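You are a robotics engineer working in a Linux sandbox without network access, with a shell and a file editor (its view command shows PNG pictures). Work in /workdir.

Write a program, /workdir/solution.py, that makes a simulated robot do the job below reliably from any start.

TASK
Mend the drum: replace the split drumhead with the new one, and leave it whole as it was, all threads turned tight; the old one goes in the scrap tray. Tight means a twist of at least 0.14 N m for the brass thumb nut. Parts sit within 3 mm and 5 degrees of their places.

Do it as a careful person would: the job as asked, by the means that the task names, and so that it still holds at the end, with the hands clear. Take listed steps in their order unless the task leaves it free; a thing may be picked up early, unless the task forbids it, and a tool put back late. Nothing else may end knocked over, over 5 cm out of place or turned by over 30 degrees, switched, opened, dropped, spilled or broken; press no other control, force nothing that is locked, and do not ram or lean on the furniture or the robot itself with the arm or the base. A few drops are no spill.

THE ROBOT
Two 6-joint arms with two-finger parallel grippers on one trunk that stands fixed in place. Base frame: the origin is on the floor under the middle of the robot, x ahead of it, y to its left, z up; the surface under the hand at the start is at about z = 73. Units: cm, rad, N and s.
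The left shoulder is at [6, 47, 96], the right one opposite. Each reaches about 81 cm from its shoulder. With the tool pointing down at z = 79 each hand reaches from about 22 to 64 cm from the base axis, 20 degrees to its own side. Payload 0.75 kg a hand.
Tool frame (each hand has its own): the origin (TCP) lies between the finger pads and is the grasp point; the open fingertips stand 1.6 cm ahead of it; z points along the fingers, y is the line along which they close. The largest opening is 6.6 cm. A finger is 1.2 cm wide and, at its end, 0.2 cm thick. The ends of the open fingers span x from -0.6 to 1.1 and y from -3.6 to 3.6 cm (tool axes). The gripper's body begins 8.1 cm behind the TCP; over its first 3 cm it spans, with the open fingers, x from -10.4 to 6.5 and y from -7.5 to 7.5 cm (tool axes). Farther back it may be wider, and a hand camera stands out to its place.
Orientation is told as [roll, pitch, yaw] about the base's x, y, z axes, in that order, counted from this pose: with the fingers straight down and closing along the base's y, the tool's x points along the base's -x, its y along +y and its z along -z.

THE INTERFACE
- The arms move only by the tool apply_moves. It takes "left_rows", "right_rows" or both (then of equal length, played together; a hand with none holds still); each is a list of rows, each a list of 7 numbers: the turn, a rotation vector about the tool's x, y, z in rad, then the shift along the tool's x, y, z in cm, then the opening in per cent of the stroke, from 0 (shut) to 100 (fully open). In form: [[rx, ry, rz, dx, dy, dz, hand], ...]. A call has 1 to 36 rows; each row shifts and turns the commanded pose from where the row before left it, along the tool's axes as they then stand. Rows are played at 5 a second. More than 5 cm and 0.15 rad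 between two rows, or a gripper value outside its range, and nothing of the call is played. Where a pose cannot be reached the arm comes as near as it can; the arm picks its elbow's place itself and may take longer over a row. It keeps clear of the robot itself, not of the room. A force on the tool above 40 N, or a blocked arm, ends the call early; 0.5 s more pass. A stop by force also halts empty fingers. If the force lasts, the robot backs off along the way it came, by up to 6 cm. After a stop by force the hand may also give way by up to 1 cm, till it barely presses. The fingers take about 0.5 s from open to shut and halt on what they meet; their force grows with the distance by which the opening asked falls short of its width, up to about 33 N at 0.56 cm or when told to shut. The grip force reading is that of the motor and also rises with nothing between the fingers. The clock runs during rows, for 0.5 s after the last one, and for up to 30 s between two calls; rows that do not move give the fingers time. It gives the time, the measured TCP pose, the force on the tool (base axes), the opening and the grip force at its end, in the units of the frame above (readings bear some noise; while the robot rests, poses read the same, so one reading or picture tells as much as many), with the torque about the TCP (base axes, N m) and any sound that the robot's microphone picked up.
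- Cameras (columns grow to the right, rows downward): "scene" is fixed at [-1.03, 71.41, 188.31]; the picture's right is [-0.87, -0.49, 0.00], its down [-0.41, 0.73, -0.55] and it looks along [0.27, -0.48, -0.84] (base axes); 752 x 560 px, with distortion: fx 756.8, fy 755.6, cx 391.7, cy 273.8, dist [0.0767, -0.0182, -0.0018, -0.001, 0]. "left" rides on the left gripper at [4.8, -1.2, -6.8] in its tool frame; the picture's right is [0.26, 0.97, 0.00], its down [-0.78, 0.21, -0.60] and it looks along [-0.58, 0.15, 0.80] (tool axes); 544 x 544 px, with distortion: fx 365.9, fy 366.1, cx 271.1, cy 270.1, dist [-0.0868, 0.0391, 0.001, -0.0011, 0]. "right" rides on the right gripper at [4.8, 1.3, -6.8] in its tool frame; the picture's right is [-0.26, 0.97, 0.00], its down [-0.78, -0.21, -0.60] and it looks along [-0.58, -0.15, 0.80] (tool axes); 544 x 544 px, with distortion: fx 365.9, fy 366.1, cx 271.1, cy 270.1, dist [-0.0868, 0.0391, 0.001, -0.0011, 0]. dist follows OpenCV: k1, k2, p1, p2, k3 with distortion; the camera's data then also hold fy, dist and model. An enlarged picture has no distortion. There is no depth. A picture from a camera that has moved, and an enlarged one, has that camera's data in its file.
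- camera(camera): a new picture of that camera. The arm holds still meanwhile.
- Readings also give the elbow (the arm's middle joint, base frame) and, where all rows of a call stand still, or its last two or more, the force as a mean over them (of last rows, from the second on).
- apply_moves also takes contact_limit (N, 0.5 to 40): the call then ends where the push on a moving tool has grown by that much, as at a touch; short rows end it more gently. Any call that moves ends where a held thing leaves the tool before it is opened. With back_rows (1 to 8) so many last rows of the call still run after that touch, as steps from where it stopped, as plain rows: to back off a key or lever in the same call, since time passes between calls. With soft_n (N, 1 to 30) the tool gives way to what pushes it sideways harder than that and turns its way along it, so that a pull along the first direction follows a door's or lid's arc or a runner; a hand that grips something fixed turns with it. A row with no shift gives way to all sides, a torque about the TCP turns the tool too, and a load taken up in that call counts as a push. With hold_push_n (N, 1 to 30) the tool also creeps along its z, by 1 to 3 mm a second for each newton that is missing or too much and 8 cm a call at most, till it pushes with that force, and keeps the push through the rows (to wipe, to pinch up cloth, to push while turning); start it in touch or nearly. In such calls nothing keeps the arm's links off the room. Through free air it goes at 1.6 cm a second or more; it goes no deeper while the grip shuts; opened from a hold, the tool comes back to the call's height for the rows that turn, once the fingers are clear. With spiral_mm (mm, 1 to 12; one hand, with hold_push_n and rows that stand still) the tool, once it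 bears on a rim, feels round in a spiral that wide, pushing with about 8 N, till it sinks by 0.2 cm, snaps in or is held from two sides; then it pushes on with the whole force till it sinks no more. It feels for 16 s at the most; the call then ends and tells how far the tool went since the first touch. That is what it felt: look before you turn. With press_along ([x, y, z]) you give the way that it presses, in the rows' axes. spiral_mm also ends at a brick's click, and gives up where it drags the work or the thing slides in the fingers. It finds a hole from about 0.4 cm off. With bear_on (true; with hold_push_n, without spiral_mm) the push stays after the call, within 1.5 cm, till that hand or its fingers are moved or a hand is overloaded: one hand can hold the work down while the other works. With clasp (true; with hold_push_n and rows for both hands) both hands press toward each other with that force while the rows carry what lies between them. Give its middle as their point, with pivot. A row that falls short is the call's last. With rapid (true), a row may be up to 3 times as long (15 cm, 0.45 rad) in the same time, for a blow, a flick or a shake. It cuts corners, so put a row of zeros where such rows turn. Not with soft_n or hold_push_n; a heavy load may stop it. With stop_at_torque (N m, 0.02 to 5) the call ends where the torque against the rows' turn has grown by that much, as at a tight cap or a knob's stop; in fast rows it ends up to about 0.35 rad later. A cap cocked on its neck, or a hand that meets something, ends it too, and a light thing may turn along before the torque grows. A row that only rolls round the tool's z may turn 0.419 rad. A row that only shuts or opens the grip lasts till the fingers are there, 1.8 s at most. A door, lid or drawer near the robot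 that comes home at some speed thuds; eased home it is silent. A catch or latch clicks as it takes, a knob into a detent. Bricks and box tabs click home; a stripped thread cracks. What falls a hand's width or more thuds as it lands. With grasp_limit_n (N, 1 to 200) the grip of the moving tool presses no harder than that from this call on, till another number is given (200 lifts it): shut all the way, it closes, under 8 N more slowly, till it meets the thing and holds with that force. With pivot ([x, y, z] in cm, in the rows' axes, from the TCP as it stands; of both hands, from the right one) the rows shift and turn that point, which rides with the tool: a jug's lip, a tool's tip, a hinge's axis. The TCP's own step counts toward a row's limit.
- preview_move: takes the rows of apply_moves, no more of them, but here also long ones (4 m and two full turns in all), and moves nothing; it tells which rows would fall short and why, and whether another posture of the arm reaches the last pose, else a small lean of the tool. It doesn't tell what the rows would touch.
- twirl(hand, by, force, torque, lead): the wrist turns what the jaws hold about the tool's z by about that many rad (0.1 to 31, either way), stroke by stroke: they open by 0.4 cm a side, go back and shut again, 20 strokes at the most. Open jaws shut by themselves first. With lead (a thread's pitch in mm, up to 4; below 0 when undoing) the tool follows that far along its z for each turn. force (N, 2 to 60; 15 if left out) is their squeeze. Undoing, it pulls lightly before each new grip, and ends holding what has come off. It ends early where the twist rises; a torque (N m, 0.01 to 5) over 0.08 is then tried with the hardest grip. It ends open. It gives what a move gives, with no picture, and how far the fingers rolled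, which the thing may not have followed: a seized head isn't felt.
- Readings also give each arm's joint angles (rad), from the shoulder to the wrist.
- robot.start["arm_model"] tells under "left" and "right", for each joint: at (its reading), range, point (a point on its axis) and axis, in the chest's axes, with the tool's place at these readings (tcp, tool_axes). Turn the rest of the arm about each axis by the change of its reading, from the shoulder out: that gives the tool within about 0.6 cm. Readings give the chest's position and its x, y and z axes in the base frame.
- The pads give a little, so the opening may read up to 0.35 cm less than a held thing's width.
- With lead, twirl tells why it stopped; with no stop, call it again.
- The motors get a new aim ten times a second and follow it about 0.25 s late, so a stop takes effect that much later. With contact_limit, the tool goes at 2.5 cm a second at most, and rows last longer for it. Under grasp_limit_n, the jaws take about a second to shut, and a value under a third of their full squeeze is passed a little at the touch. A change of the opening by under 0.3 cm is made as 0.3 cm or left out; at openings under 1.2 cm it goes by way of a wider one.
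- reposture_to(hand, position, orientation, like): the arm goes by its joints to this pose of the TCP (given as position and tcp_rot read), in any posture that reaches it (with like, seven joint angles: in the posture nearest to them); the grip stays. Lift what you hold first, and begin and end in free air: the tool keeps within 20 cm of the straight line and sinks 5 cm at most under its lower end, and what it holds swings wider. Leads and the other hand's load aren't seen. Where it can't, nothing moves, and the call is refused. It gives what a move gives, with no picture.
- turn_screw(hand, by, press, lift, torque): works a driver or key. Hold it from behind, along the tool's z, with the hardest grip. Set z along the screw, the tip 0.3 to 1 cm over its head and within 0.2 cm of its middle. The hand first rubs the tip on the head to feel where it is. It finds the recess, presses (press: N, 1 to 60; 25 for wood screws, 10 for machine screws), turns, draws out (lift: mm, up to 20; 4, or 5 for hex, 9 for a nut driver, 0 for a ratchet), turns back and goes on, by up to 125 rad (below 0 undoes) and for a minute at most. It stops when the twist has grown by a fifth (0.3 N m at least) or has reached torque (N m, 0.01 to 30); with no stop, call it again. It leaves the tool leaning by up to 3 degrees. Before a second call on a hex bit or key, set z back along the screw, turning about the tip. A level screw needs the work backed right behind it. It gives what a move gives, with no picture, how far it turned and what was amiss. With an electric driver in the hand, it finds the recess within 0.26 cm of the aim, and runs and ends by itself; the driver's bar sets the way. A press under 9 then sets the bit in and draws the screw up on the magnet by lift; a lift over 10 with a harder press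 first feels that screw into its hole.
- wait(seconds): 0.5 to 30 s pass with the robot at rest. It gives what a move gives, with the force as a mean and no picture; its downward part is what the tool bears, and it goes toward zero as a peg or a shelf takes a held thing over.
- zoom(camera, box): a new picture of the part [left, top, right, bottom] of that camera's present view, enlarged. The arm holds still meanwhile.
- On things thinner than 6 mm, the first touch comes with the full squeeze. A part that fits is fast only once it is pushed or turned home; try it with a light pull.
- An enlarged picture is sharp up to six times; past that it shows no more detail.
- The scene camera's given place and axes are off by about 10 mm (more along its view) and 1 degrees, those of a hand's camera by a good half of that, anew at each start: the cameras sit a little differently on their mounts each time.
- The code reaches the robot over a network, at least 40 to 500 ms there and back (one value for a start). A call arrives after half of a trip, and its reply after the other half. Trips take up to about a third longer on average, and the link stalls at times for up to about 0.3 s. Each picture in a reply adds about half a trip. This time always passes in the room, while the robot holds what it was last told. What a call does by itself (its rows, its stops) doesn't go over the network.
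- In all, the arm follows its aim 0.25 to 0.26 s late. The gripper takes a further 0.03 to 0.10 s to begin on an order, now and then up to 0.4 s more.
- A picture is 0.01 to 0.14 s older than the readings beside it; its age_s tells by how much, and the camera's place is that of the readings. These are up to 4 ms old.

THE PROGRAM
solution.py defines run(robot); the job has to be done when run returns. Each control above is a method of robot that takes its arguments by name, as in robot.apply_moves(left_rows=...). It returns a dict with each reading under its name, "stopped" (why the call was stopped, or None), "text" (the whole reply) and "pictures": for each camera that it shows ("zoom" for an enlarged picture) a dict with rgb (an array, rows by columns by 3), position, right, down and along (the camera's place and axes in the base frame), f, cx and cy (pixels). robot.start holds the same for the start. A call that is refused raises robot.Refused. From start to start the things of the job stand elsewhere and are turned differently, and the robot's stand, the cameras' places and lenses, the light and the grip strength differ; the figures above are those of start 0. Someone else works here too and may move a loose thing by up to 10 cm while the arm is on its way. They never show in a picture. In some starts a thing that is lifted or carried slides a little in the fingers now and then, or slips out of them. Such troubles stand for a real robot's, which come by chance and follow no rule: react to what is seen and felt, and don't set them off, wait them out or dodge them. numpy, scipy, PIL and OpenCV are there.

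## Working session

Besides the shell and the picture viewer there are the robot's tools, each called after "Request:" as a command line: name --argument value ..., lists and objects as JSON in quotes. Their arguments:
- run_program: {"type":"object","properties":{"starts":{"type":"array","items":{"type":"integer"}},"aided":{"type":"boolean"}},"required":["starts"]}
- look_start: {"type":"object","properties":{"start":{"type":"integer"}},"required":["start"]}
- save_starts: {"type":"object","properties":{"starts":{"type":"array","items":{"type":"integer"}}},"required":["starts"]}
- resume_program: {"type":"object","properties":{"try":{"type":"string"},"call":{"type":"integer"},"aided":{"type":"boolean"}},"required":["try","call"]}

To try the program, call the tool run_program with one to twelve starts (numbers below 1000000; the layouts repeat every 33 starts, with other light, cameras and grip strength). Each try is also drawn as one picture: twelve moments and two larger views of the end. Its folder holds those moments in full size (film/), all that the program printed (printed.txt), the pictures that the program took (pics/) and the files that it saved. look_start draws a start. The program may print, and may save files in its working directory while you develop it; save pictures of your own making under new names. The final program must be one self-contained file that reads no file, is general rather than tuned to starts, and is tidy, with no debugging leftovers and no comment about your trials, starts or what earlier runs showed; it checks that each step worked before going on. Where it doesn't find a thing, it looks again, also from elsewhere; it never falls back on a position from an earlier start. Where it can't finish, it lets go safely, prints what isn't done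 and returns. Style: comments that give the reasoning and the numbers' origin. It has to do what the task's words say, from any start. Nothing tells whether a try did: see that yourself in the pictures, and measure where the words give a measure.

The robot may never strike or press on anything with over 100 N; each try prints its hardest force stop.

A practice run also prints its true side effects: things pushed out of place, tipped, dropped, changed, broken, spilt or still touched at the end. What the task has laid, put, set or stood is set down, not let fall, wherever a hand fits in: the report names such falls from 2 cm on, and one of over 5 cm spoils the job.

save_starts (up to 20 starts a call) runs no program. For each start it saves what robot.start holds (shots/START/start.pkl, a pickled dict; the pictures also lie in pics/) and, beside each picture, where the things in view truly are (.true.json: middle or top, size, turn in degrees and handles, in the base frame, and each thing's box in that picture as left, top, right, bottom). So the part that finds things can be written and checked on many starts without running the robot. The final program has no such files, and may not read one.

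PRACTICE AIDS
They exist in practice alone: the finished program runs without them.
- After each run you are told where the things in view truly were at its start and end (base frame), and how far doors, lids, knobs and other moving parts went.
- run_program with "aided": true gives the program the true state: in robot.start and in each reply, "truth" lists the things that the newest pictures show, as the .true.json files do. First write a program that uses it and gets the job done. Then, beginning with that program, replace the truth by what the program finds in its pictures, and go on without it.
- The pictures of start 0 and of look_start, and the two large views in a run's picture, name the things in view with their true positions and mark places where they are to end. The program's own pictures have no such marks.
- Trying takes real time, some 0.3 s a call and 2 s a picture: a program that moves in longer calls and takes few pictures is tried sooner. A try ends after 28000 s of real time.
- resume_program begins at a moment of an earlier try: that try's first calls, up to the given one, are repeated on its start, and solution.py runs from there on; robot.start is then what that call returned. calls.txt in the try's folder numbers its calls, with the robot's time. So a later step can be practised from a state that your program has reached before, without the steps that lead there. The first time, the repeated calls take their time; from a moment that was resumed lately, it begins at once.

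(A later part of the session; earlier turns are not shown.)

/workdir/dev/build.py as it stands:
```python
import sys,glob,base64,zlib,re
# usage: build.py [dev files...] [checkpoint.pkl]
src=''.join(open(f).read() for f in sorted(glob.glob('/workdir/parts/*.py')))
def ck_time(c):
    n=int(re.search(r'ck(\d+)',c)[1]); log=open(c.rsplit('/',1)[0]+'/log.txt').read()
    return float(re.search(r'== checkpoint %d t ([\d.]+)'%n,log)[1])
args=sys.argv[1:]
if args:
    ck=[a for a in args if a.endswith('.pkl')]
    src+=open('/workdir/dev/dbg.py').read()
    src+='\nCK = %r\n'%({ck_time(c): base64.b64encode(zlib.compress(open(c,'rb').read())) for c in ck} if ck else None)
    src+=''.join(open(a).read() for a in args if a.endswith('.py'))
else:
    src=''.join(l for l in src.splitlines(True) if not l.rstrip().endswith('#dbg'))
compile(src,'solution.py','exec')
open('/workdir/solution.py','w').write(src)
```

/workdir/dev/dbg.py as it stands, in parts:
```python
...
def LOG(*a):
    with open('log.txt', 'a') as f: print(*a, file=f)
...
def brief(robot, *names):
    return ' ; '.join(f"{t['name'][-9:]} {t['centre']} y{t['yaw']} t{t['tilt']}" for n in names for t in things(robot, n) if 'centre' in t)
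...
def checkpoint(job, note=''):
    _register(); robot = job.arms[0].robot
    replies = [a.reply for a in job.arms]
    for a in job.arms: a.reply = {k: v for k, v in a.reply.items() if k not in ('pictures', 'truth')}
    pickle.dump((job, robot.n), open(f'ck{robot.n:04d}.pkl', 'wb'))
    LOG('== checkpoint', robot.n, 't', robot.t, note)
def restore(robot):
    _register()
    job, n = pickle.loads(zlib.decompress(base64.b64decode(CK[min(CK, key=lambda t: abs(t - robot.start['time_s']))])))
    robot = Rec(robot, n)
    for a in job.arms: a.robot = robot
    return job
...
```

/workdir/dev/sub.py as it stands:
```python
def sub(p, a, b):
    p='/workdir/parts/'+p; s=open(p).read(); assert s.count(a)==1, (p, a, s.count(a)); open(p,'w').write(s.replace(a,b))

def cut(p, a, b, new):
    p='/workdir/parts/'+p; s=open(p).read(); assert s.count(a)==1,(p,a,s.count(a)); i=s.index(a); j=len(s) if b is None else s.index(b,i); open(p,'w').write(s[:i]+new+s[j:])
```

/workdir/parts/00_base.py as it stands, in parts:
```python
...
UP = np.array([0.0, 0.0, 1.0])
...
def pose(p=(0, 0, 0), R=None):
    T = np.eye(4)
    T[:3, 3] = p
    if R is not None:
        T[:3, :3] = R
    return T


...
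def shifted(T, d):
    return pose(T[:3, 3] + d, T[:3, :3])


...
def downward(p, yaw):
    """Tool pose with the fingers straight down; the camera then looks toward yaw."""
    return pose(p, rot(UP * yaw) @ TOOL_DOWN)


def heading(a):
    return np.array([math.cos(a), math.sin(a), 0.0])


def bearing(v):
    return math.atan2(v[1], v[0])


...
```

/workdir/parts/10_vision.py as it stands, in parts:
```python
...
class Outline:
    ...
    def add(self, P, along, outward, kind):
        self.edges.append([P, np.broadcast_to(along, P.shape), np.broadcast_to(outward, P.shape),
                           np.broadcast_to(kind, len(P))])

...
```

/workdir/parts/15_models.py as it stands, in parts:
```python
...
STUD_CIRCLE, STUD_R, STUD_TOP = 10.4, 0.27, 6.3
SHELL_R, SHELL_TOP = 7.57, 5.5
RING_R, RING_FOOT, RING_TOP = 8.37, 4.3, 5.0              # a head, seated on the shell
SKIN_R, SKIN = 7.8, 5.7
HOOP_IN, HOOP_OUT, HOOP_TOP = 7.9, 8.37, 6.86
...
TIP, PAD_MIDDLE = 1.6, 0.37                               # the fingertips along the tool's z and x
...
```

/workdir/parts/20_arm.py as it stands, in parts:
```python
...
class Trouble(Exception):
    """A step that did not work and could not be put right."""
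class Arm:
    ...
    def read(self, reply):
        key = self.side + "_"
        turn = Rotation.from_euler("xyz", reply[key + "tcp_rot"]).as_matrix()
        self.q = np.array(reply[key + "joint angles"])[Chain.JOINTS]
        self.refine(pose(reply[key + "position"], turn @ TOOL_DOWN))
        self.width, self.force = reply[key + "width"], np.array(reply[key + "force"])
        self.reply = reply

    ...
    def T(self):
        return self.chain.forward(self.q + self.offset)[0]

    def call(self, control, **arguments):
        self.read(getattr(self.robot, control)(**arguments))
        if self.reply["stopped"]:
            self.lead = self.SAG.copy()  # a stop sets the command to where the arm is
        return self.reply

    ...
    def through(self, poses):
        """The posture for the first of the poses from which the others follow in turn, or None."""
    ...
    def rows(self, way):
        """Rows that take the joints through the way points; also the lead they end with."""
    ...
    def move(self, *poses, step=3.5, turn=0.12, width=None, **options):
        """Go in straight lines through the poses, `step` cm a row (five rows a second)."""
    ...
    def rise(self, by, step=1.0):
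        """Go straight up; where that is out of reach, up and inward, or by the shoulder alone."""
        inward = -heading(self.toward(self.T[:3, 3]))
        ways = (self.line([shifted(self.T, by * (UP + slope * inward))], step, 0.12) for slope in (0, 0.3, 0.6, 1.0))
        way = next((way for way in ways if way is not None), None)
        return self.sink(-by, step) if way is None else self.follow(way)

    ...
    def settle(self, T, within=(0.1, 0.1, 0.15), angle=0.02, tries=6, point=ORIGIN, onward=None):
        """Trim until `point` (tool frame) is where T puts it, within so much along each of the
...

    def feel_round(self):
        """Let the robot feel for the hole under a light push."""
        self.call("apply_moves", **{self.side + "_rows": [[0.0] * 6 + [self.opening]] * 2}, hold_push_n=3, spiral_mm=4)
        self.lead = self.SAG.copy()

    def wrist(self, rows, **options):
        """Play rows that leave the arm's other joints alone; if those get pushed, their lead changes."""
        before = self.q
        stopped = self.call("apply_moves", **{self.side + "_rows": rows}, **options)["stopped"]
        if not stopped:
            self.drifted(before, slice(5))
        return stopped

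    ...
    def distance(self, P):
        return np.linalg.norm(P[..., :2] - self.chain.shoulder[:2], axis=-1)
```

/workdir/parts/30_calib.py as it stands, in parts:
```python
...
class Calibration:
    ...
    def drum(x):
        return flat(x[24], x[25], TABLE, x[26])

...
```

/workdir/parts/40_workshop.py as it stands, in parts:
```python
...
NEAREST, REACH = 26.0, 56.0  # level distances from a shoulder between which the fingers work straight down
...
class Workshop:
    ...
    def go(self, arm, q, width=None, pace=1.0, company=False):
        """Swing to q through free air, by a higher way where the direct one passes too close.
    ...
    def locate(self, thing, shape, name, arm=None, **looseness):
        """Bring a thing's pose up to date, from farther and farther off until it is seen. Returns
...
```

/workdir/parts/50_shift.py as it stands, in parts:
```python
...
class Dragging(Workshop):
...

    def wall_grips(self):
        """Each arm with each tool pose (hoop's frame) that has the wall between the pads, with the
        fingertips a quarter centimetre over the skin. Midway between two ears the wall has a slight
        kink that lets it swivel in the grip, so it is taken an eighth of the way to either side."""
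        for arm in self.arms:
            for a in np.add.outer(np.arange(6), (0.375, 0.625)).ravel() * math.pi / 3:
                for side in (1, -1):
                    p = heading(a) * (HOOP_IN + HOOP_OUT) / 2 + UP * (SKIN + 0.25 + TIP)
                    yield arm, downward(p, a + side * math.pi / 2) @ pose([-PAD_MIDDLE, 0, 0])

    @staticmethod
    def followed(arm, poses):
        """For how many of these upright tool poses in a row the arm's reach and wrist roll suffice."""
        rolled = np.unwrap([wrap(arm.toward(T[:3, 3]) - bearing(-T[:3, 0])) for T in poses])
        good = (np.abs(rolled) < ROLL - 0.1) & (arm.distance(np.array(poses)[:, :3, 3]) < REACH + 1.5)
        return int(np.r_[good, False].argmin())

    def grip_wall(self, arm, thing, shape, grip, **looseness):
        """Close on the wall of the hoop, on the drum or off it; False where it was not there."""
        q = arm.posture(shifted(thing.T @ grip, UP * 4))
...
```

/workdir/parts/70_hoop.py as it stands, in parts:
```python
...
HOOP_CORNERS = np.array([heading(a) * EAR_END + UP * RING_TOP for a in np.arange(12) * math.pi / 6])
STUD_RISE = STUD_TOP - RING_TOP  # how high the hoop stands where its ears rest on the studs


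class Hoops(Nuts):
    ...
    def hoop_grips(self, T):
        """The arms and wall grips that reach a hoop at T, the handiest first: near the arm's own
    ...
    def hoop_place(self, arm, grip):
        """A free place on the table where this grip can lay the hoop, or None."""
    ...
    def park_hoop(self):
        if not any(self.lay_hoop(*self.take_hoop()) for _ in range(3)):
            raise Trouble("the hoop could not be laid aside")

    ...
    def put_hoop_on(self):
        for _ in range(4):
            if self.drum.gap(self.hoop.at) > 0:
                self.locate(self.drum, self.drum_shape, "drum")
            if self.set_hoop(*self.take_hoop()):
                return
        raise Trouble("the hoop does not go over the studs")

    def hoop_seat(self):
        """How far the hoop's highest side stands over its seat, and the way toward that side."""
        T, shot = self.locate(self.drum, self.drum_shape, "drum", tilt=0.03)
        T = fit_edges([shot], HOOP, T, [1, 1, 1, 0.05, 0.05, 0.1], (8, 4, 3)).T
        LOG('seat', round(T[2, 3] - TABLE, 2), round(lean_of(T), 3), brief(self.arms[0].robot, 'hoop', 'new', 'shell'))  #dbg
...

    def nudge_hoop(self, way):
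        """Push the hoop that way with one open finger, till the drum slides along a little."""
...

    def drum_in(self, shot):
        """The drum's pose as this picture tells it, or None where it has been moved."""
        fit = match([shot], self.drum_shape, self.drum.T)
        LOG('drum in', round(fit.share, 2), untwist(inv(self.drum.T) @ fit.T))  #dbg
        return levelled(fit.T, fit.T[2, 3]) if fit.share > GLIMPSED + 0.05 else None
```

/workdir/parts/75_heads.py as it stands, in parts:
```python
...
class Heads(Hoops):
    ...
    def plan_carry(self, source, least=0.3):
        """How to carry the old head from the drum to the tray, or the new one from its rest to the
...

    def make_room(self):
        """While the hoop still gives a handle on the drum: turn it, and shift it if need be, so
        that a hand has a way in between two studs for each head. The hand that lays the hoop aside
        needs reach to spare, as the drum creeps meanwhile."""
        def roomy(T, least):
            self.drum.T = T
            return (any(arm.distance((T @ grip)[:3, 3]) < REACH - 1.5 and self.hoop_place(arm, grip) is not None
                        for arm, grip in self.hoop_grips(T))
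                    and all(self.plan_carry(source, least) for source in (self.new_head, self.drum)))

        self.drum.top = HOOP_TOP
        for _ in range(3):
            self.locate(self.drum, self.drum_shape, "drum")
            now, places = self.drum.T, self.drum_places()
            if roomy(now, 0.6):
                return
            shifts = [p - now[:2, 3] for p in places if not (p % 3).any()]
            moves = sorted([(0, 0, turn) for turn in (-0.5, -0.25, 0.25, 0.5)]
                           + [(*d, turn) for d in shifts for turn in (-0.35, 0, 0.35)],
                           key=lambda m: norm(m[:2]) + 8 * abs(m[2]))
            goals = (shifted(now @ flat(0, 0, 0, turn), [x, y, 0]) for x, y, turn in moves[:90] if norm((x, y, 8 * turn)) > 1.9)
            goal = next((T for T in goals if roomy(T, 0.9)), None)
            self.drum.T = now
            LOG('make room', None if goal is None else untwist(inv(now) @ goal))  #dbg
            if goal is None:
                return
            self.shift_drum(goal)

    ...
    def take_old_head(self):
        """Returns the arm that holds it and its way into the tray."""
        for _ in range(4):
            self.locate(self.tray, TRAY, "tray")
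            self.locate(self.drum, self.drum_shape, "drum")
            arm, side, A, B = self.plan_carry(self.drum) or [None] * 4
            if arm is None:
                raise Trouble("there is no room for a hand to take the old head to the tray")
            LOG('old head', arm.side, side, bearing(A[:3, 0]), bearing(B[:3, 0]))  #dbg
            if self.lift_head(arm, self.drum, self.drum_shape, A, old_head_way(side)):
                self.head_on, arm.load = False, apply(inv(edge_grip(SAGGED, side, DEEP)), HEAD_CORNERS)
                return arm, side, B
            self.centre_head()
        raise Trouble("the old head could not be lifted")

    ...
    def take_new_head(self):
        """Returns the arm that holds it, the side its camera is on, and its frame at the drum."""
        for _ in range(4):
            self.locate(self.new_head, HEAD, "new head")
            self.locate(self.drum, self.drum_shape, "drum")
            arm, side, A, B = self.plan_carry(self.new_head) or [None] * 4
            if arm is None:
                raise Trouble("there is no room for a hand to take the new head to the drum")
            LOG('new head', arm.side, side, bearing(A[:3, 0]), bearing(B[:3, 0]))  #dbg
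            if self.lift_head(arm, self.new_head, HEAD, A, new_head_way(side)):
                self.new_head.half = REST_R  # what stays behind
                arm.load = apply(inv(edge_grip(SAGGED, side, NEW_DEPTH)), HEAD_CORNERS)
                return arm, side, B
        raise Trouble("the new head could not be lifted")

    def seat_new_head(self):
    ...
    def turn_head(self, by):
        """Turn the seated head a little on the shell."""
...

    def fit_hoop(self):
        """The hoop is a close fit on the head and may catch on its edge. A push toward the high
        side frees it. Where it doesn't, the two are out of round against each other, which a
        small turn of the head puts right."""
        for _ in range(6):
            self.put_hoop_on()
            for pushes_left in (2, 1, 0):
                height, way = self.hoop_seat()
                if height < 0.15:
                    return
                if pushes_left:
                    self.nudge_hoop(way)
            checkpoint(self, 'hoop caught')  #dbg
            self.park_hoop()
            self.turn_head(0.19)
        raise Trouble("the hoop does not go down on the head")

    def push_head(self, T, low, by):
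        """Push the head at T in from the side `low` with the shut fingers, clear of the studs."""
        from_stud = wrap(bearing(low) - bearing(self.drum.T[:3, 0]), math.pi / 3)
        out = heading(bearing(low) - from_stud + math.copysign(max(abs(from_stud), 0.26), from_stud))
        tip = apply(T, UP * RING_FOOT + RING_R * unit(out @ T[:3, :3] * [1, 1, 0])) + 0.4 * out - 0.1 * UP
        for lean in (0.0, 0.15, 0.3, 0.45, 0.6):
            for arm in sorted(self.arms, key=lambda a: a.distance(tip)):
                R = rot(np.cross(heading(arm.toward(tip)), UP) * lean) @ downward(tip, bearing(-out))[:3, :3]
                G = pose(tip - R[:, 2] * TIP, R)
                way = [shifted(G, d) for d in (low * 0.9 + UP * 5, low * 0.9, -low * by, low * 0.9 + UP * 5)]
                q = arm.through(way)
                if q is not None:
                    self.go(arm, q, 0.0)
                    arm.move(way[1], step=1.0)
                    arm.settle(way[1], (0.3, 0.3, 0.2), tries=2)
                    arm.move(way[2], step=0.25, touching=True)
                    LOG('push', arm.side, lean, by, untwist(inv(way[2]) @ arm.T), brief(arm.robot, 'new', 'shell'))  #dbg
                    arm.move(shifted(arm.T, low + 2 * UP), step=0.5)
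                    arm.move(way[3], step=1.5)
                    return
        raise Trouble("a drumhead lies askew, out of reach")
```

View /workdir/runs/058_start46/pics/556_right.png

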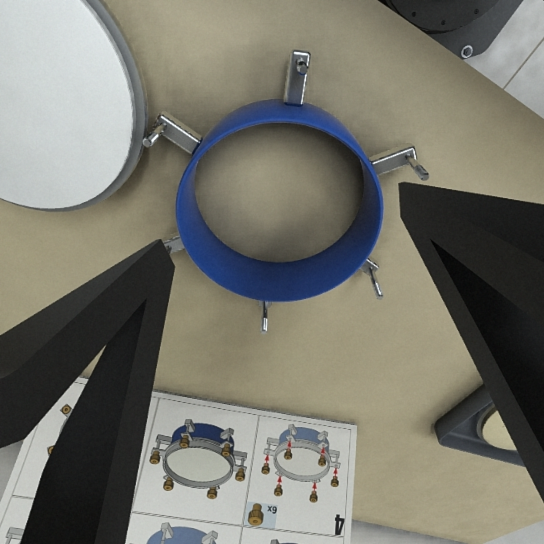

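```bash
cd /workdir && cp -r parts /tmp/parts_bak7 && grep -h "PRESS\|seat " runs/059*/log.txt runs/06[01]*/log.txt | cut -c1-230 | head -30
cat > /tmp/e.py <<'E'
exec(open('/workdir/dev/sub.py').read())
f='parts/50_shift.py'
cut(f,'    def wall_grips(self):','    @staticmethod\n    def followed','''    def wall_grips(self):
        """Each arm with each tool pose (drum's frame) that has the hoop's wall between the pads, with
        the fingertips a quarter centimetre over the skin; on a headless drum, the shell's wall.
        Midway between two ears the hoop has a slight kink that lets it swivel in the grip, so it is
        taken an eighth of the way to either side."""
        r, z = ((HOOP_IN + HOOP_OUT) / 2, SKIN + 0.25) if self.head_on else (SHELL_R - 0.15, SHELL_TOP - 1.2)
        for arm in self.arms:
            for a in np.add.outer(np.arange(6), (0.375, 0.625)).ravel() * math.pi / 3:
                for side in (1, -1):
                    yield arm, downward(heading(a) * r + UP * (z + TIP), a + side * math.pi / 2) @ pose([-PAD_MIDDLE, 0, 0])

''')
f='parts/75_heads.py'
cut(f,'    def make_room(self):','        for _ in range(3):\n            self.locate(self.drum, self.drum_shape, "drum")\n            now, places','''    def make_room(self):
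        """While the hoop or the bare shell gives a handle on the drum: turn it, and shift it if need
        be, so that a hand has a way in between two studs for each head. The hand that lays the hoop
        aside needs reach to spare, as the drum creeps meanwhile."""
        def roomy(T, least):
            self.drum.T = T
            if self.hoop_on and not any(arm.distance((T @ grip)[:3, 3]) < REACH - 1.5 and self.hoop_place(arm, grip) is not None
                                        for arm, grip in self.hoop_grips(T)):
                return False
            return self.plan_carry(self.new_head, least) and (not self.head_on or self.plan_carry(self.drum, least))

        self.drum.top = HOOP_TOP if self.hoop_on else STUD_TOP
''')
sub(f,'''            arm, side, A, B = self.plan_carry(self.drum) or [None] * 4
            if arm is None:
                raise Trouble("there is no room for a hand to take the old head to the tray")
''','''            plan = self.plan_carry(self.drum) or self.plan_carry(self.drum, least=0.0)
            if plan is None:
                raise Trouble("there is no room for a hand to take the old head to the tray")
            arm, side, A, B = plan
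''')
sub(f,'''            arm, side, A, B = self.plan_carry(self.new_head) or [None] * 4
            if arm is None:
                raise Trouble("there is no room for a hand to take the new head to the drum")
''','''            plan = self.plan_carry(self.new_head)
            if plan is None:
                self.make_room()
                plan = self.plan_carry(self.new_head) or self.plan_carry(self.new_head, least=0.0)
            if plan is None:
                raise Trouble("there is no room for a hand to take the new head to the drum")
            arm, side, A, B = plan
''')
cut(f,'    def fit_hoop(self):','    def push_head','''    def fit_hoop(self):
        """Where the hoop cannot be eased down, it and the head are out of round against each other,
        which a small turn of the head puts right."""
        for _ in range(6):
            self.put_hoop_on()
            if self.ease_hoop():
                return
            checkpoint(self, 'hoop caught')  #dbg
            self.park_hoop()
            self.turn_head(0.19)
        raise Trouble("the hoop does not go down on the head")

''')
f='parts/70_hoop.py'
sub(f,'''    def drum_in(self, shot):''','''    def press_hoop(self, way, height, force):
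        """Press on the hoop's wall with the shut fingers, as near its high side as a hand reaches."""
        for aside in sorted(np.arange(-1.5, 1.51, 0.15), key=abs):
            out = heading(bearing(way) + aside)
            p = self.drum.at + out * (HOOP_IN + HOOP_OUT) / 2 + UP * (HOOP_TOP + height + TIP)
            arm = min(self.arms, key=lambda a: a.distance(p))
            for turn in (0, math.pi):
                G = downward(p, bearing(out) + turn) @ pose([-PAD_MIDDLE, 0, 0])
                q = arm.through([shifted(G, UP * 3), G]) if arm.distance(p) < REACH + 1.5 else None
                if q is not None:
                    self.go(arm, q, 0.0)
                    arm.move(shifted(G, UP * 0.6), step=0.8)
                    arm.settle(shifted(G, UP * 0.4), (0.2, 0.2, 0.3), tries=3)
                    arm.bear_down(12, hold_push_n=force)
                    LOG('PRESS', force, round(aside, 2), round(arm.T[2, 3] - G[2, 3], 2), arm.force, brief(arm.robot, 'hoop', 'new', 'shell'))  #dbg
                    arm.rise(4)
                    return

    def ease_hoop(self):
        """The hoop is a close fit on the head and may catch on its edge. A push toward the high side
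        mostly frees it; one that merely binds goes down when pressed. Returns whether it is seated."""
        before = np.inf
        for force in (0, 0, 20, 30, 30, 30):
            height, way = self.hoop_seat()
            if height < SEATED or height > before - 0.04:
                return height < SEATED
            if force:
                before = height
                self.press_hoop(way, height, force)
            else:
                self.nudge_hoop(way)
        return self.hoop_seat()[0] < SEATED

    def drum_in(self, shot):''')
sub(f,'''STUD_RISE = STUD_TOP - RING_TOP  # how high the hoop stands where its ears rest on the studs
''','''STUD_RISE = STUD_TOP - RING_TOP  # how high the hoop stands where its ears rest on the studs
SEATED = 0.15                    # caught on the head's edge it stands twice this high; a look errs by half
''')
f='parts/20_arm.py'
cut(f,'    def feel_round(self):','    def wrist(self','''    def bear_down(self, rows, **options):
        """Let the robot itself hold a push, or feel for a hole, for so many rows."""
        self.call("apply_moves", **{self.side + "_rows": [[0.0] * 6 + [self.opening]] * rows}, **options)
        self.lead = self.SAG.copy()

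''')
E
python3 /tmp/e.py; grep -n "feel_round" parts/*
```

```text
seat 0.3 0.033 drum hoop [43.7, 4.7, 79.3] y22.0 t2 ;  drumhead [43.6, 4.7, 78.0] y-67.0 t0 ; rum shell [43.7, 4.7, 76.2] y22.0 t0
PRESS 10 -0.0 -0.48 [-1.9  1.4 11.8] drum hoop [43.8, 4.6, 79.2] y23.0 t2 ;  drumhead [43.8, 4.6, 78.0] y-67.0 t0 ; rum shell [43.8, 4.6, 76.2] y22.0 t0
seat 0.22 0.03 drum hoop [43.7, 4.6, 79.2] y23.0 t2 ;  drumhead [43.8, 4.6, 78.0] y-67.0 t0 ; rum shell [43.8, 4.6, 76.2] y22.0 t0
PRESS 20 1.2 -0.56 [-2.2  3.  21.3] drum hoop [44.0, 4.5, 79.2] y21.0 t2 ;  drumhead [43.9, 4.5, 78.1] y-69.0 t1 ; rum shell [43.9, 4.6, 76.2] y21.0 t0
seat 0.16 0.016 drum hoop [43.9, 4.5, 79.1] y21.0 t1 ;  drumhead [43.9, 4.5, 78.0] y-69.0 t0 ; rum shell [43.9, 4.6, 76.2] y21.0 t0
PRESS 30 -0.0 -0.33 [ 0.8  0.1 32.9] drum hoop [44.4, 5.2, 79.0] y20.0 t0 ;  drumhead [44.4, 5.2, 78.0] y-69.0 t0 ; rum shell [44.3, 5.1, 76.2] y20.0 t0
seat -0.03 0.004 drum hoop [44.2, 5.0, 78.9] y21.0 t0 ;  drumhead [44.2, 5.0, 78.0] y-69.0 t0 ; rum shell [44.2, 5.1, 76.2] y21.0 t0
seat 0.38 0.047 drum hoop [42.5, -5.0, 79.3] y-149.0 t3 ;  drumhead [42.5, -4.9, 78.0] y-79.0 t0 ; rum shell [42.4, -5.0, 76.2] y-149.0 t0
PRESS 10 0.75 -0.15 [-2.2  3.9 10.8] drum hoop [42.6, -5.0, 79.5] y-149.0 t0 ;  drumhead [42.5, -5.0, 78.0] y-79.0 t0 ; rum shell [42.4, -5.0, 76.2] y-149.0 t0
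seat 0.45 0.052 drum hoop [42.6, -5.1, 79.4] y-149.0 t3 ;  drumhead [42.5, -5.0, 78.0] y-79.0 t0 ; rum shell [42.4, -5.0, 76.2] y-149.0 t0
PRESS 20 -0.0 -0.29 [ 0.1  1.1 22.1] drum hoop [42.7, -5.3, 79.5] y-149.0 t0 ;  drumhead [42.7, -5.2, 78.0] y-80.0 t0 ; rum shell [42.6, -5.3, 76.2] y-149.0 t0
seat 0.39 0.047 drum hoop [42.7, -5.3, 79.3] y-149.0 t3 ;  drumhead [42.7, -5.2, 78.0] y-80.0 t0 ; rum shell [42.6, -5.3, 76.2] y-149.0 t0
PRESS 30 0.15 -0.2 [-1.2  2.2 32.7] drum hoop [43.2, -6.1, 79.5] y-150.0 t0 ;  drumhead [43.2, -6.1, 78.0] y-80.0 t0 ; rum shell [43.1, -6.1, 76.2] y-150.0 t0
seat 0.37 0.046 drum hoop [43.0, -5.9, 79.3] y-150.0 t3 ;  drumhead [43.1, -5.9, 78.0] y-80.0 t0 ; rum shell [43.1, -6.0, 76.2] y-150.0 t0
seat 0.32 0.038 drum hoop [39.7, -7.7, 79.3] y-112.0 t2 ;  drumhead [39.6, -7.6, 78.0] y-20.0 t0 ; rum shell [39.7, -7.7, 76.2] y-112.0 t0
PRESS 10 -0.0 0.01 [-2.  -1.7 10.7] drum hoop [39.7, -7.6, 79.5] y-112.0 t0 ;  drumhead [39.7, -7.6, 78.0] y-20.0 t0 ; rum shell [39.7, -7.7, 76.2] y-112.0 t0
seat 0.28 0.038 drum hoop [39.7, -7.6, 79.3] y-112.0 t2 ;  drumhead [39.7, -7.6, 78.0] y-20.0 t0 ; rum shell [39.7, -7.7, 76.2] y-112.0 t0
PRESS 20 -0.0 0.01 [-1.5 -4.1 21.9] drum hoop [39.8, -7.4, 79.7] y-113.0 t2 ;  drumhead [39.8, -7.4, 78.2] y-21.0 t2 ; rum shell [39.7, -7.5, 76.2] y-113.0 t0
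seat 0.33 0.038 drum hoop [39.7, -7.5, 79.3] y-113.0 t2 ;  drumhead [39.7, -7.5, 78.0] y-20.0 t0 ; rum shell [39.7, -7.5, 76.2] y-113.0 t0
PRESS 30 -0.0 -0.04 [-4.2 -7.1 34.2] drum hoop [39.9, -7.2, 79.6] y-115.0 t1 ;  drumhead [39.8, -7.2, 78.2] y-22.0 t1 ; rum shell [39.8, -7.3, 76.2] y-115.0 t0
seat 0.35 0.039 drum hoop [39.8, -7.3, 79.3] y-114.0 t3 ;  drumhead [39.7, -7.3, 78.0] y-21.0 t0 ; rum shell [39.8, -7.3, 76.2] y-115.0 t0
parts/20_arm.py:215:    def feel_round(self):
parts/80_tighten.py:69:            arm.feel_round()Traceback (most recent call last):
  File "/tmp/e.py", line 3, in <module>
    cut(f,'    def wall_grips(self):','    @staticmethod\n    def followed','''    def wall_grips(self):
    ~~~^^^^^^^^^^^^^^^^^^^^^^^^^^^^^^^^^^^^^^^^^^^^^^^^^^^^^^^^^^^^^^^^^^^^^^^^^^^^^^^^^^^^^^^^^^^^^^^^^
            """Each arm with each tool pose (drum's frame) that has the hoop's wall between the pads, with
            ^^^^^^^^^^^^^^^^^^^^^^^^^^^^^^^^^^^^^^^^^^^^^^^^^^^^^^^^^^^^^^^^^^^^^^^^^^^^^^^^^^^^^^^^^^^^^^
    ...<8 lines>...
    
    
    ''')
    ^^^^
  File "<string>", line 5, in cut
FileNotFoundError: [Errno 2] No such file or directory: '/workdir/parts/parts/50_shift.py'
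```

```bash
cd /workdir && sed -i "s#f='parts/#f='#" /tmp/e.py && cat >> /tmp/e.py <<'E'
sub('80_tighten.py','arm.feel_round()','arm.bear_down(2, hold_push_n=3, spiral_mm=4)')
E
python3 /tmp/e.py; cat parts/80_tighten.py parts/60_nuts.py
```

```text
# ---------------------------------------------------------------- the nuts, back on

TOUCH = 0.07       # a nut is first run down to this far over its ear
TIGHT = 0.14       # N m, from the task
WRIST_DRAG = 0.05  # what the wrist reads while it turns a free nut
STUD_FREE = STUD_TOP - EAR_TOP
# A nut finds its stud from 1 mm off; after a miss the aim moves by about that much (tool axes).
AIMS = np.array([(0, 0, 0), (0, 0, 0), (0.12, 0, 0), (-0.12, 0, 0), (0, 0.15, 0), (0, -0.15, 0)])


class Tightening(Heads):

    def bare_stud(self, arm, k):
        """Take the held nut over stud k, high enough for the camera to see the ear past it.
        Returns the ear's pose about the stud, or None."""
        ear = self.drum.T @ flat(*stud(k)[:2], EAR_TOP, k * math.pi / 3)
        q = arm.posture(arm.upright(ear[:3, 3] + UP * (5.3 + TIP), -math.pi / 2) @ pose([-0.6, 0, 0]))
        if q is None:
            return None
        self.go(arm, q)
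        shot = arm.picture()
        if not self.see_held_nut(arm, shot):
            return None
        fit = match([arm.masked(shot)], EAR, ear, tilt=0.002, rise=0.15, step=0.12)
        keep(shot, 'ear', (EAR, fit.T)); LOG('ear', round(fit.share, 2), fit.count, untwist(inv(ear) @ fit.T))  #dbg
        if fit.share < 0.65 or fit.count < 30:
            return None
        found = search_edges([shot], STUD_END, fit.T, lattice((0.2, 0.02), (0.2, 0.02)), blur=0.7)
        end = fit_edges([shot], STUD_END, found, [0.1, 0.1, 0.01, 0.002, 0.002, 1e-4], (2, 2))
        keep(shot, 'stud', (STUD_END, end.T)); LOG('stud', round(end.share, 2), end.count, untwist(inv(fit.T) @ end.T)[:3])  #dbg
        self.drum.T = shifted(self.drum.T, (fit.T - ear)[:3, 3] * [1, 1, 0])
        return (end if end.share > 0.6 else fit).T

    def on_stud(self, arm, k):
        """Whether the held nut has gone down on stud k, and not beside it. On the stud it may have
        drawn the drum along, so the ear is looked for under the nut."""
        foot, before = apply(arm.T, arm.nut), self.drum.T
        self.drum.T = shifted(before, (foot - apply(before, stud(k))) * [1, 1, 0])
        ear = self.see_ear(k, arm.look())
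        LOG('on?', None if ear is None else (foot - ear[:3, 3]), near_truth(arm.robot, 'nut', arm.T), brief(arm.robot, 'shell')[9:])  #dbg
        if ear is None:
            self.drum.T = before
            return False
        return norm((foot - ear[:3, 3])[:2]) < 0.45  # beside the stud it is 0.8 off at least

    def start_nut(self, arm, k, aside):
        """Set the held nut on stud k, aiming so far aside, and turn it till its thread catches; False
        where it did not go on. It is turned forward only: one that has just caught takes the drum
        along when it is turned back."""
        ear = self.bare_stud(arm, k)
        if ear is None:
            if holds_nut(arm):
                self.locate(self.drum, self.drum_shape, "drum", arm)
            return False

        def height():
            return apply(arm.T, arm.nut)[2] - ear[2, 3]

        top = arm.plumb(ear[:3, 3] + UP * STUD_FREE) @ pose(aside - arm.nut)
        onward = arm.sinking(arm.nut)[1]
        arm.move(shifted(top, -onward * 1.3), step=1.0)
        arm.move(shifted(top, -onward * 0.6), step=0.3)
        arm.settle(shifted(top, -onward * 0.45), (0.06, 0.06, 0.2), point=arm.nut, onward=onward)
        arm.sink(height() - THREAD - 0.1)
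        h1, o1 = height(), apply(inv(top), apply(arm.T, arm.nut))[:2] - arm.nut[:2]  #dbg
        if height() > STUD_FREE - 0.2:
            arm.bear_down(2, hold_push_n=3, spiral_mm=4)
        LOG('sunk', arm.side, aside[:2], o1, 'h', np.array([h1, height()]), arm.nut)  #dbg
        if not (THREAD - 0.3 < height() < STUD_FREE - 0.15 and holds_nut(arm) and self.on_stud(arm, k)):
            arm.rise(2.5, 0.4)
            return False
        arm.roll(ROLL - arm.rolled, pace=0.3)
        if holds_nut(arm):
            self.on_stud(arm, k)
        self.nuts[k], arm.load = THREAD, NOTHING
        arm.hand(NUT_OPEN)
        arm.rise(0.9, 0.3)  # below the hoop's rim, the open fingers would take the drum round with them
        return True

    def gauge_round(self, arm, k):
        """Wind the wrist back, and gauge the nut on the way from two opposite sides: the hoop now
        has play on the studs, and one view takes a nut that stands off its hole for higher or lower."""
        lifts = []
        for rolled in (math.pi - ROLL, -ROLL):
            self.wind_back(arm, rolled)
            ear = self.gauge_nut(arm, k)
            if ear is None:
                return None
            lifts.append(self.nuts[k])
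        self.nuts[k] = np.mean(lifts)
        return ear

    def run_down(self, arm, k):
        """With the open fingers about the nut: turn it down till it all but touches the ear. Any
        farther, and a nut with none opposite it would lever the hoop up."""
        for _ in range(10):
            counted = self.nuts[k]  #dbg
            ear = self.gauge_round(arm, k)
            if ear is not None and self.nuts[k] < TOUCH + 0.02:
                return True
            if ear is None or not self.pinch_nut(arm, k, ear, RUN_FORCE):
                return False
            if self.nuts[k] > THREAD - 0.04:
                arm.sink(0.25)  # so that the thread catches
            before, wanted = arm.rolled, (self.nuts[k] - TOUCH) / PITCH * 2 * math.pi
            stopped = arm.roll(min(wanted, ROLL - before), stop_at_torque=0.07)
            LOG('run', round(counted, 3), round(self.nuts[k], 3), bool(stopped), round(arm.rolled - before, 2), arm.reply[arm.side + '_moment'][2], arm.width, near_truth(arm.robot, 'nut', arm.T), brief(arm.robot, 'shell', 'hoop'))  #dbg
            self.nuts[k] -= PITCH * (arm.rolled - before) / (2 * math.pi)
            if not holds_nut(arm):
                return False
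            if self.nuts[k] < TOUCH + (PITCH if stopped else 0.02):
                return True
        return False

    def put_nut_on(self, arm, k):
        """Fetch stud k's nut and run it down; False where that has to be tried again."""
        if k in self.nuts:
            if not self.straddle(arm, k, math.pi - ROLL):
                return False
        elif not self.fetch_nut(arm, k):
            return False
        elif not any(holds_nut(arm) and self.start_nut(arm, k, aside) for aside in AIMS):
            if holds_nut(arm):
                self.park_nut(arm, k)  # for a fresh grip
            else:
                self.nuts[k] = THREAD
                self.give_up_on(arm, k)
            return False
        if not self.run_down(arm, k):
            self.give_up_on(arm, k)
            return False
        self.let_go(arm, NUT_OPEN)
        return True

    def put_nuts_on(self):
        for _ in range(24):
            self.locate(self.drum, self.drum_shape, "drum")
            hands = {k: self.arms for k in self.nuts if self.nuts[k] > TOUCH + PITCH}
            hands.update({k: [a for a in self.arms if a.distance(nut.at) < REACH] for k, nut in self.parked.items()})
            if not hands:
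                return
            if not self.in_reach(hands):
                self.bring_in_reach(hands)
                continue
            k, arm = self.in_reach(hands)[-1]  # the drum creeps, and the farthest may get out of reach
            LOG('#### nut on', k, arm.side, arm.robot.t)  #dbg
            self.put_nut_on(arm, k)
            checkpoint(self, f'nut {k} on')  #dbg
        raise Trouble("a nut does not go on")

    @staticmethod
    def turn_home(arm):
        """Turn a seated nut on in short jerks, till the wrist has held the twist asked for three
        times. A stop on torque is no use here: the wrist overshoots, comes back and undoes the nut."""
        felt = 0
        for _ in range(7):
            if arm.roll(0.18) or not holds_nut(arm):
                return False
            felt += arm.reply[arm.side + "_moment"][2] > TIGHT + WRIST_DRAG
            LOG('  jerk', round(arm.rolled, 3), arm.reply[arm.side + "_moment"][2], arm.width, rel_yaw(arm))  #dbg
            if felt == 3:
                return True
        return False

    def tighten(self, arm, k):
        """Turn a nut to its seat with the light grip, then home with the hard one. It is also tight
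        where the whole drum turns along on the table, which takes about 0.2 N m."""
        if not self.straddle(arm, k, -ROLL):
            return False
        seated = tight = False
        for _ in range(5):
            ear = self.gauge_nut(arm, k)
            if ear is None or not self.pinch_nut(arm, k, ear, HARD if seated else RUN_FORCE):
                break
            if seated:
                tight = self.turn_home(arm)
                break
            before = arm.rolled
            seated = bool(arm.roll(ROLL - before, pace=0.3, stop_at_torque=0.07))
            LOG('seat', seated, round(self.nuts[k], 3), round(arm.rolled - before, 2), arm.width, rel_yaw(arm))  #dbg
            self.nuts[k] -= PITCH * (arm.rolled - before) / (2 * math.pi)
            self.wind_back(arm, -ROLL)
        along = -self.leave_stud(arm, k)
        LOG('along', tight, round(along, 2))  #dbg
        return tight or (seated and along > 0.45)

    def tighten_nuts(self):
        self.locate(self.drum, self.drum_shape, "drum")
        slack = set(range(6))
        for _ in range(18):
            hands = {k: self.arms for k in slack}
            if not self.in_reach(hands):
                self.bring_in_reach(hands)
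                continue
            k, arm = self.in_reach(hands)[-1]
            LOG('#### tighten', k, arm.side, arm.robot.t)  #dbg
            if self.tighten(arm, k):
                slack.remove(k)
            if not slack:
                return
        raise Trouble("a nut does not get tight")


# ---------------------------------------------------------------- taking the nuts off

PITCH = 0.1      # cm a turn, measured
THREAD = 0.6     # a nut is free once it has risen about this far
OVER_EAR = 1.45  # fingertips over the ear while they turn a nut: about level with the hoop's rim


class Nuts(LooseNuts):

    def see_ear(self, k, shot, step=0.1, swing=0.17):
        """The pose of the ear's top at stud k as this hand's camera tells it, or None."""
        T = self.close_look(shot, self.drum, self.drum_shape, stud(k), swing, step)
        return None if T is None else T @ pose(stud(k) + UP * EAR_TOP)

    def over_stud(self, arm, k, rolled):
        """Take the hand over stud k, check the drum with the camera facing it, and roll the wrist.
        Returns the ear's pose, or None where the stud is out of reach."""
        for _ in range(3):
            p = apply(self.drum.T, stud(k) + UP * (EAR_TOP + 5 + TIP))
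            if arm.distance(p) > REACH + 1:
                return None
            facing = np.clip(wrap(arm.toward(p) - bearing(self.drum.at - p)), -ROLL, ROLL)
            self.go(arm, arm.posture(arm.upright(p, facing)), NUT_OPEN)
            ear = self.see_ear(k, arm.look())
            if ear is not None:
                arm.roll(rolled - arm.rolled)
                return ear
            self.locate(self.drum, self.drum_shape, "drum", arm)
        raise Trouble("a stud is not to be seen from close by")

    def turning_pose(self, arm, k, ear):
        """The pads taper, and at their tips they reach only 1 mm to the far side of the roll axis.
        So the lower the nut, the more it is taken toward the pads' middle; the drum then just
        rides along in a small circle."""
        aside = max(0.0, 0.22 - 0.36 * self.nuts[k])
        return arm.plumb(ear[:3, 3] + UP * (OVER_EAR + TIP)) @ pose([-aside, 0, 0])

    def straddle(self, arm, k, rolled):
        """Bring the open fingers down about the nut on stud k; False where it is out of reach."""
        ear = self.over_stud(arm, k, rolled)
        if ear is None:
            return False
        G = self.turning_pose(arm, k, ear)
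        arm.move(shifted(G, UP * 1.8), step=1.5)
        arm.settle(shifted(G, UP * 1.8), (0.25, 0.25, 0.5), tries=3)
        arm.move(G, step=0.6)
        return True

    def gauge_nut(self, arm, k):
        """From beside the nut, measure how high it stands on its stud. Returns the ear's pose, or
        None where the drum or the nut is not as expected."""
        shot = arm.look()
        ear = self.see_ear(k, shot, 0.06, 0.33)
        if ear is None:
            return None
        nut = search_edges([shot], NUT, ear @ pose(UP * self.nuts[k]), lattice(None, None, (0.5, 0.02)))
        fit = fit_edges([shot], NUT, nut, [0.01, 0.01, 0.3, 0.002, 0.002, 1e-4], (6, 4))
        LOG('   nut', k, round(fit.share, 2), fit.count, 'lift', round((inv(ear) @ fit.T)[2, 3], 3), 'in tool', (inv(arm.T) @ fit.T)[:3, 3], near_truth(arm.robot, 'nut', fit.T), brief(arm.robot, 'shell')[9:])  #dbg
        if fit.share < 0.55:
            return None
        self.nuts[k] = (inv(ear) @ fit.T)[2, 3]
        return ear

    def pinch_nut(self, arm, k, ear, force):
        """With the open fingers about the nut: centre them on it and shut them."""
        arm.settle(self.turning_pose(arm, k, ear), (0.12, 0.25, 0.17))
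        return self.close_on_nut(arm, ear[:3, 3] + UP * self.nuts[k], force)

    @staticmethod
    def wind_back(arm, rolled):
        arm.hand(NUT_OPEN)
        arm.roll(rolled - arm.rolled)

    def nut_is_fast(self, arm, k):
        """A light pull on the gripped nut: while its thread holds, the drum tips about its far edge,
        and the hand goes down again. A free nut stays lifted. None where something else is seen."""
        drum, low = self.close_look(arm.look(), self.drum, self.drum_shape, stud(k), 0.17, 0.06), arm.T
        if drum is None:
            return None
        shape, ear = drum_shape({j: self.nuts[j] for j in self.nuts if j != k}, True, True), stud(k) + UP * EAR_TOP
        for lift in (1.2, 0.6, 0.6):  # the joints' friction may swallow 0.8 of the first
            arm.rise(lift, 0.25)
            shot, step = arm.look(), arm.T[:3, 3] - low[:3, 3]
            shot.hide(nut_corners(arm.T @ pose(arm.nut, TOOL_DOWN)))
            tip = rot(heading(k * math.pi / 3 - math.pi / 2) * step[2] / (STUD_CIRCLE + SHELL_R))
            standing, tipped = (match([shot], shape, T, rise=0.12, step=0.1).share
                                for T in (drum, shifted(drum @ pose(ear, tip) @ pose(-ear), step)))
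            keep(shot, 'pull', (shape, drum)); LOG('pull', step, 'shares', round(standing, 2), round(tipped, 2), arm.width, near_truth(arm.robot, 'nut', arm.T), brief(arm.robot, 'shell'))  #dbg
            if step[2] > 0.55 and standing > max(tipped + 0.08, 0.55) and holds_nut(arm):
                return False
            if step[2] > 0.55 and tipped > standing + 0.08 or step[2] > 1.6:
                break
        arm.move(low, step=0.25)
        if arm.T[2, 3] > low[2, 3] + 0.15:
            arm.sink(arm.T[2, 3] - low[2, 3] + 0.2)
        LOG('back down', arm.T[2, 3] - low[2, 3])  #dbg
        return True if holds_nut(arm) and arm.T[2, 3] < low[2, 3] + 0.3 else None

    def loosen(self, arm, k):
        """Break the gripped nut loose. Its twist is about what the drum's friction on the table
        holds, so the turn is a jerk, which adds the drum's inertia."""
        for _ in range(3):
            before = self.drum.T
            arm.roll(-0.4)
            if self.see_ear(k, arm.look(), swing=0.49) is None:
                return False
            LOG('   break', round(bearing((inv(before) @ self.drum.T)[:3, 0]), 3), brief(arm.robot, 'shell'))  #dbg
            if bearing((inv(before) @ self.drum.T)[:3, 0]) < 0.15:
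                return holds_nut(arm)
        return False

    def unscrew(self, arm, k):
        """With the open fingers about the nut: turn it off its stud and lift it."""
        counted = max(self.nuts[k], 0.0)  # how high the turns alone have brought it
        for stroke in range(12):
            ear = self.gauge_nut(arm, k)
            tight = self.nuts[k] < (PITCH / 2 if stroke else 2 * PITCH)
            if ear is None or not self.pinch_nut(arm, k, ear, HARD if tight else RUN_FORCE):
                return False
            if tight and not self.loosen(arm, k):
                return False
            if arm.roll(-ROLL - arm.rolled) or not holds_nut(arm):
                return False
            self.nuts[k] += PITCH * ROLL / math.pi
            counted += PITCH * ROLL / math.pi
            if counted > THREAD + PITCH and self.nuts[k] > THREAD - PITCH / 2:
                fast = self.nut_is_fast(arm, k)
                if fast is None:
                    return False
                if not fast:
                    del self.nuts[k]
                    arm.rise(2, 0.5)
                    self.see_held_nut(arm, arm.picture())
                    return True
            self.wind_back(arm, ROLL)
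        return False

    def leave_stud(self, arm, k):
        """Let go at stud k and look at the drum. It may have turned about that stud by more than
        its own symmetry tells; returns by how much."""
        self.let_go(arm, NUT_OPEN)
        before = self.drum.T
        self.locate(self.drum, self.drum_shape, "drum")
        if norm(self.drum.at - before[:3, 3]) > 3:
            self.drum.T = min((self.drum.T @ flat(0, 0, 0, j * math.pi / 3) for j in range(6)),
                              key=lambda T: norm(apply(T, stud(k)) - apply(before, stud(k))))
        return bearing((inv(before) @ self.drum.T)[:3, 0])

    def give_up_on(self, arm, k):
        """After a failure at stud k: let go, and see whether its nut is still on it."""
        LOG('!! give up', k, arm.width)  #dbg
        self.leave_stud(arm, k)
        foot = apply(self.drum.T, stud(k) + UP * (EAR_TOP + self.nuts[k]))
        shot = self.view(arm, foot + UP * KNURL, 22) or self.view(self.other(arm), foot, 36)
        head = shot.covered(foot + NUT_PARTS[1])
        if not any((patch & head).sum() > 0.4 * head.sum() for patch in brass_patches(shot)):
            del self.nuts[k]
            self.retrieve(k, foot)

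    def take_nuts_off(self):
        for _ in range(20):
            hands = {k: self.arms for k in self.nuts}
            if not self.in_reach(hands):
                self.bring_in_reach(hands)
                continue
            k, arm = self.in_reach(hands)[0]
            LOG('#### nut', k, arm.side, arm.robot.t)  #dbg
            if not self.straddle(arm, k, ROLL):
                continue
            if not self.unscrew(arm, k):
                self.give_up_on(arm, k)
            elif holds_nut(arm):
                self.park_nut(arm, k)
            else:
                self.retrieve(k, arm.T[:3, 3])
            checkpoint(self, f'nut {k} off')  #dbg
            if not self.nuts:
                return
        raise Trouble("a nut does not come off")
```

```bash
cd /workdir && cat > dev/r1.py <<'E'


def run(robot):
    job = restore(robot); robot = job.arms[0].robot
    try:
        job.seat_new_head()
        job.fit_hoop()
    except Trouble as t:
        print('TROUBLE', t)
    LOG('END', brief(robot, 'hoop', 'new', 'shell'))
E
python3 dev/build.py dev/r1.py runs/058_start46/ck0502.pkl && python3 dev/lint.py
```

```text
undefined set()
unused {'run'}
unknown attrs set()
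long lines [1100, 1166, 1213, 1224, 1296, 1475, 1595, 1742, 1772, 1961, 1977, 2024, 2053, 2122, 2124, 2206, 2221, 2257, 2261, 2365, 2433, 2469, 2479, 2546, 2720, 2744, 2775]
```

Request:
resume_program --try "058_start46" --call 502 --aided true

```text
start 46: the program ran to its end; ended at 1053 s after 85 calls; force stops 0; side effects: none; picture: runs/062_start46/film.png
truly, at the start (base frame, cm): blue drum shell middle [46.5, -12.4, 76.2], turned -87.0 degrees; drum hoop middle [46.5, -12.4, 79.0], turned -87.0 degrees; new drumhead middle [36.4, -37.1, 77.5], turned -117.0 degrees; brass thumb nut middle [52.2, -21.1, 79.5], turned -87.0 degrees; brass thumb nut middle [56.9, -11.8, 79.5], turned -87.0 degrees; brass thumb nut middle [51.2, -3.1, 79.5], turned -87.0 degrees; brass thumb nut middle [40.8, -3.7, 79.5], turned -87.0 degrees; brass thumb nut middle [36.1, -13.0, 79.5], turned -87.0 degrees; brass thumb nut middle [41.8, -21.7, 79.5], turned -87.0 degrees; split drumhead middle [46.5, -12.4, 78.0], turned -87.0 degrees; scrap tray middle [47.2, 28.1, 74.4], turned -87.0 degrees
truly, at the end (base frame, cm): blue drum shell middle [37.1, -19.0, 76.2], turned -82.0 degrees; drum hoop middle [36.9, -19.0, 78.9], turned -82.0 degrees; new drumhead middle [36.9, -19.0, 78.0], turned -66.0 degrees; brass thumb nut middle [32.7, -54.6, 74.2], turned -178.0 degrees; brass thumb nut middle [39.7, -63.6, 74.2], turned 169.0 degrees; brass thumb nut middle [34.5, -65.7, 74.2], turned 164.0 degrees; brass thumb nut middle [37.8, -58.8, 74.2], turned 175.0 degrees; brass thumb nut middle [32.6, -60.5, 74.2], turned 168.0 degrees; split drumhead middle [48.9, 29.0, 74.1], turned 33.0 degrees; drum scrap top [47.2, 28.1, 73.4], turned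 -87.0 degrees; round wooden rest middle [36.4, -37.1, 75.5], turned -117.0 degrees; scrap tray middle [47.2, 28.1, 74.4], turned -87.0 degrees
```

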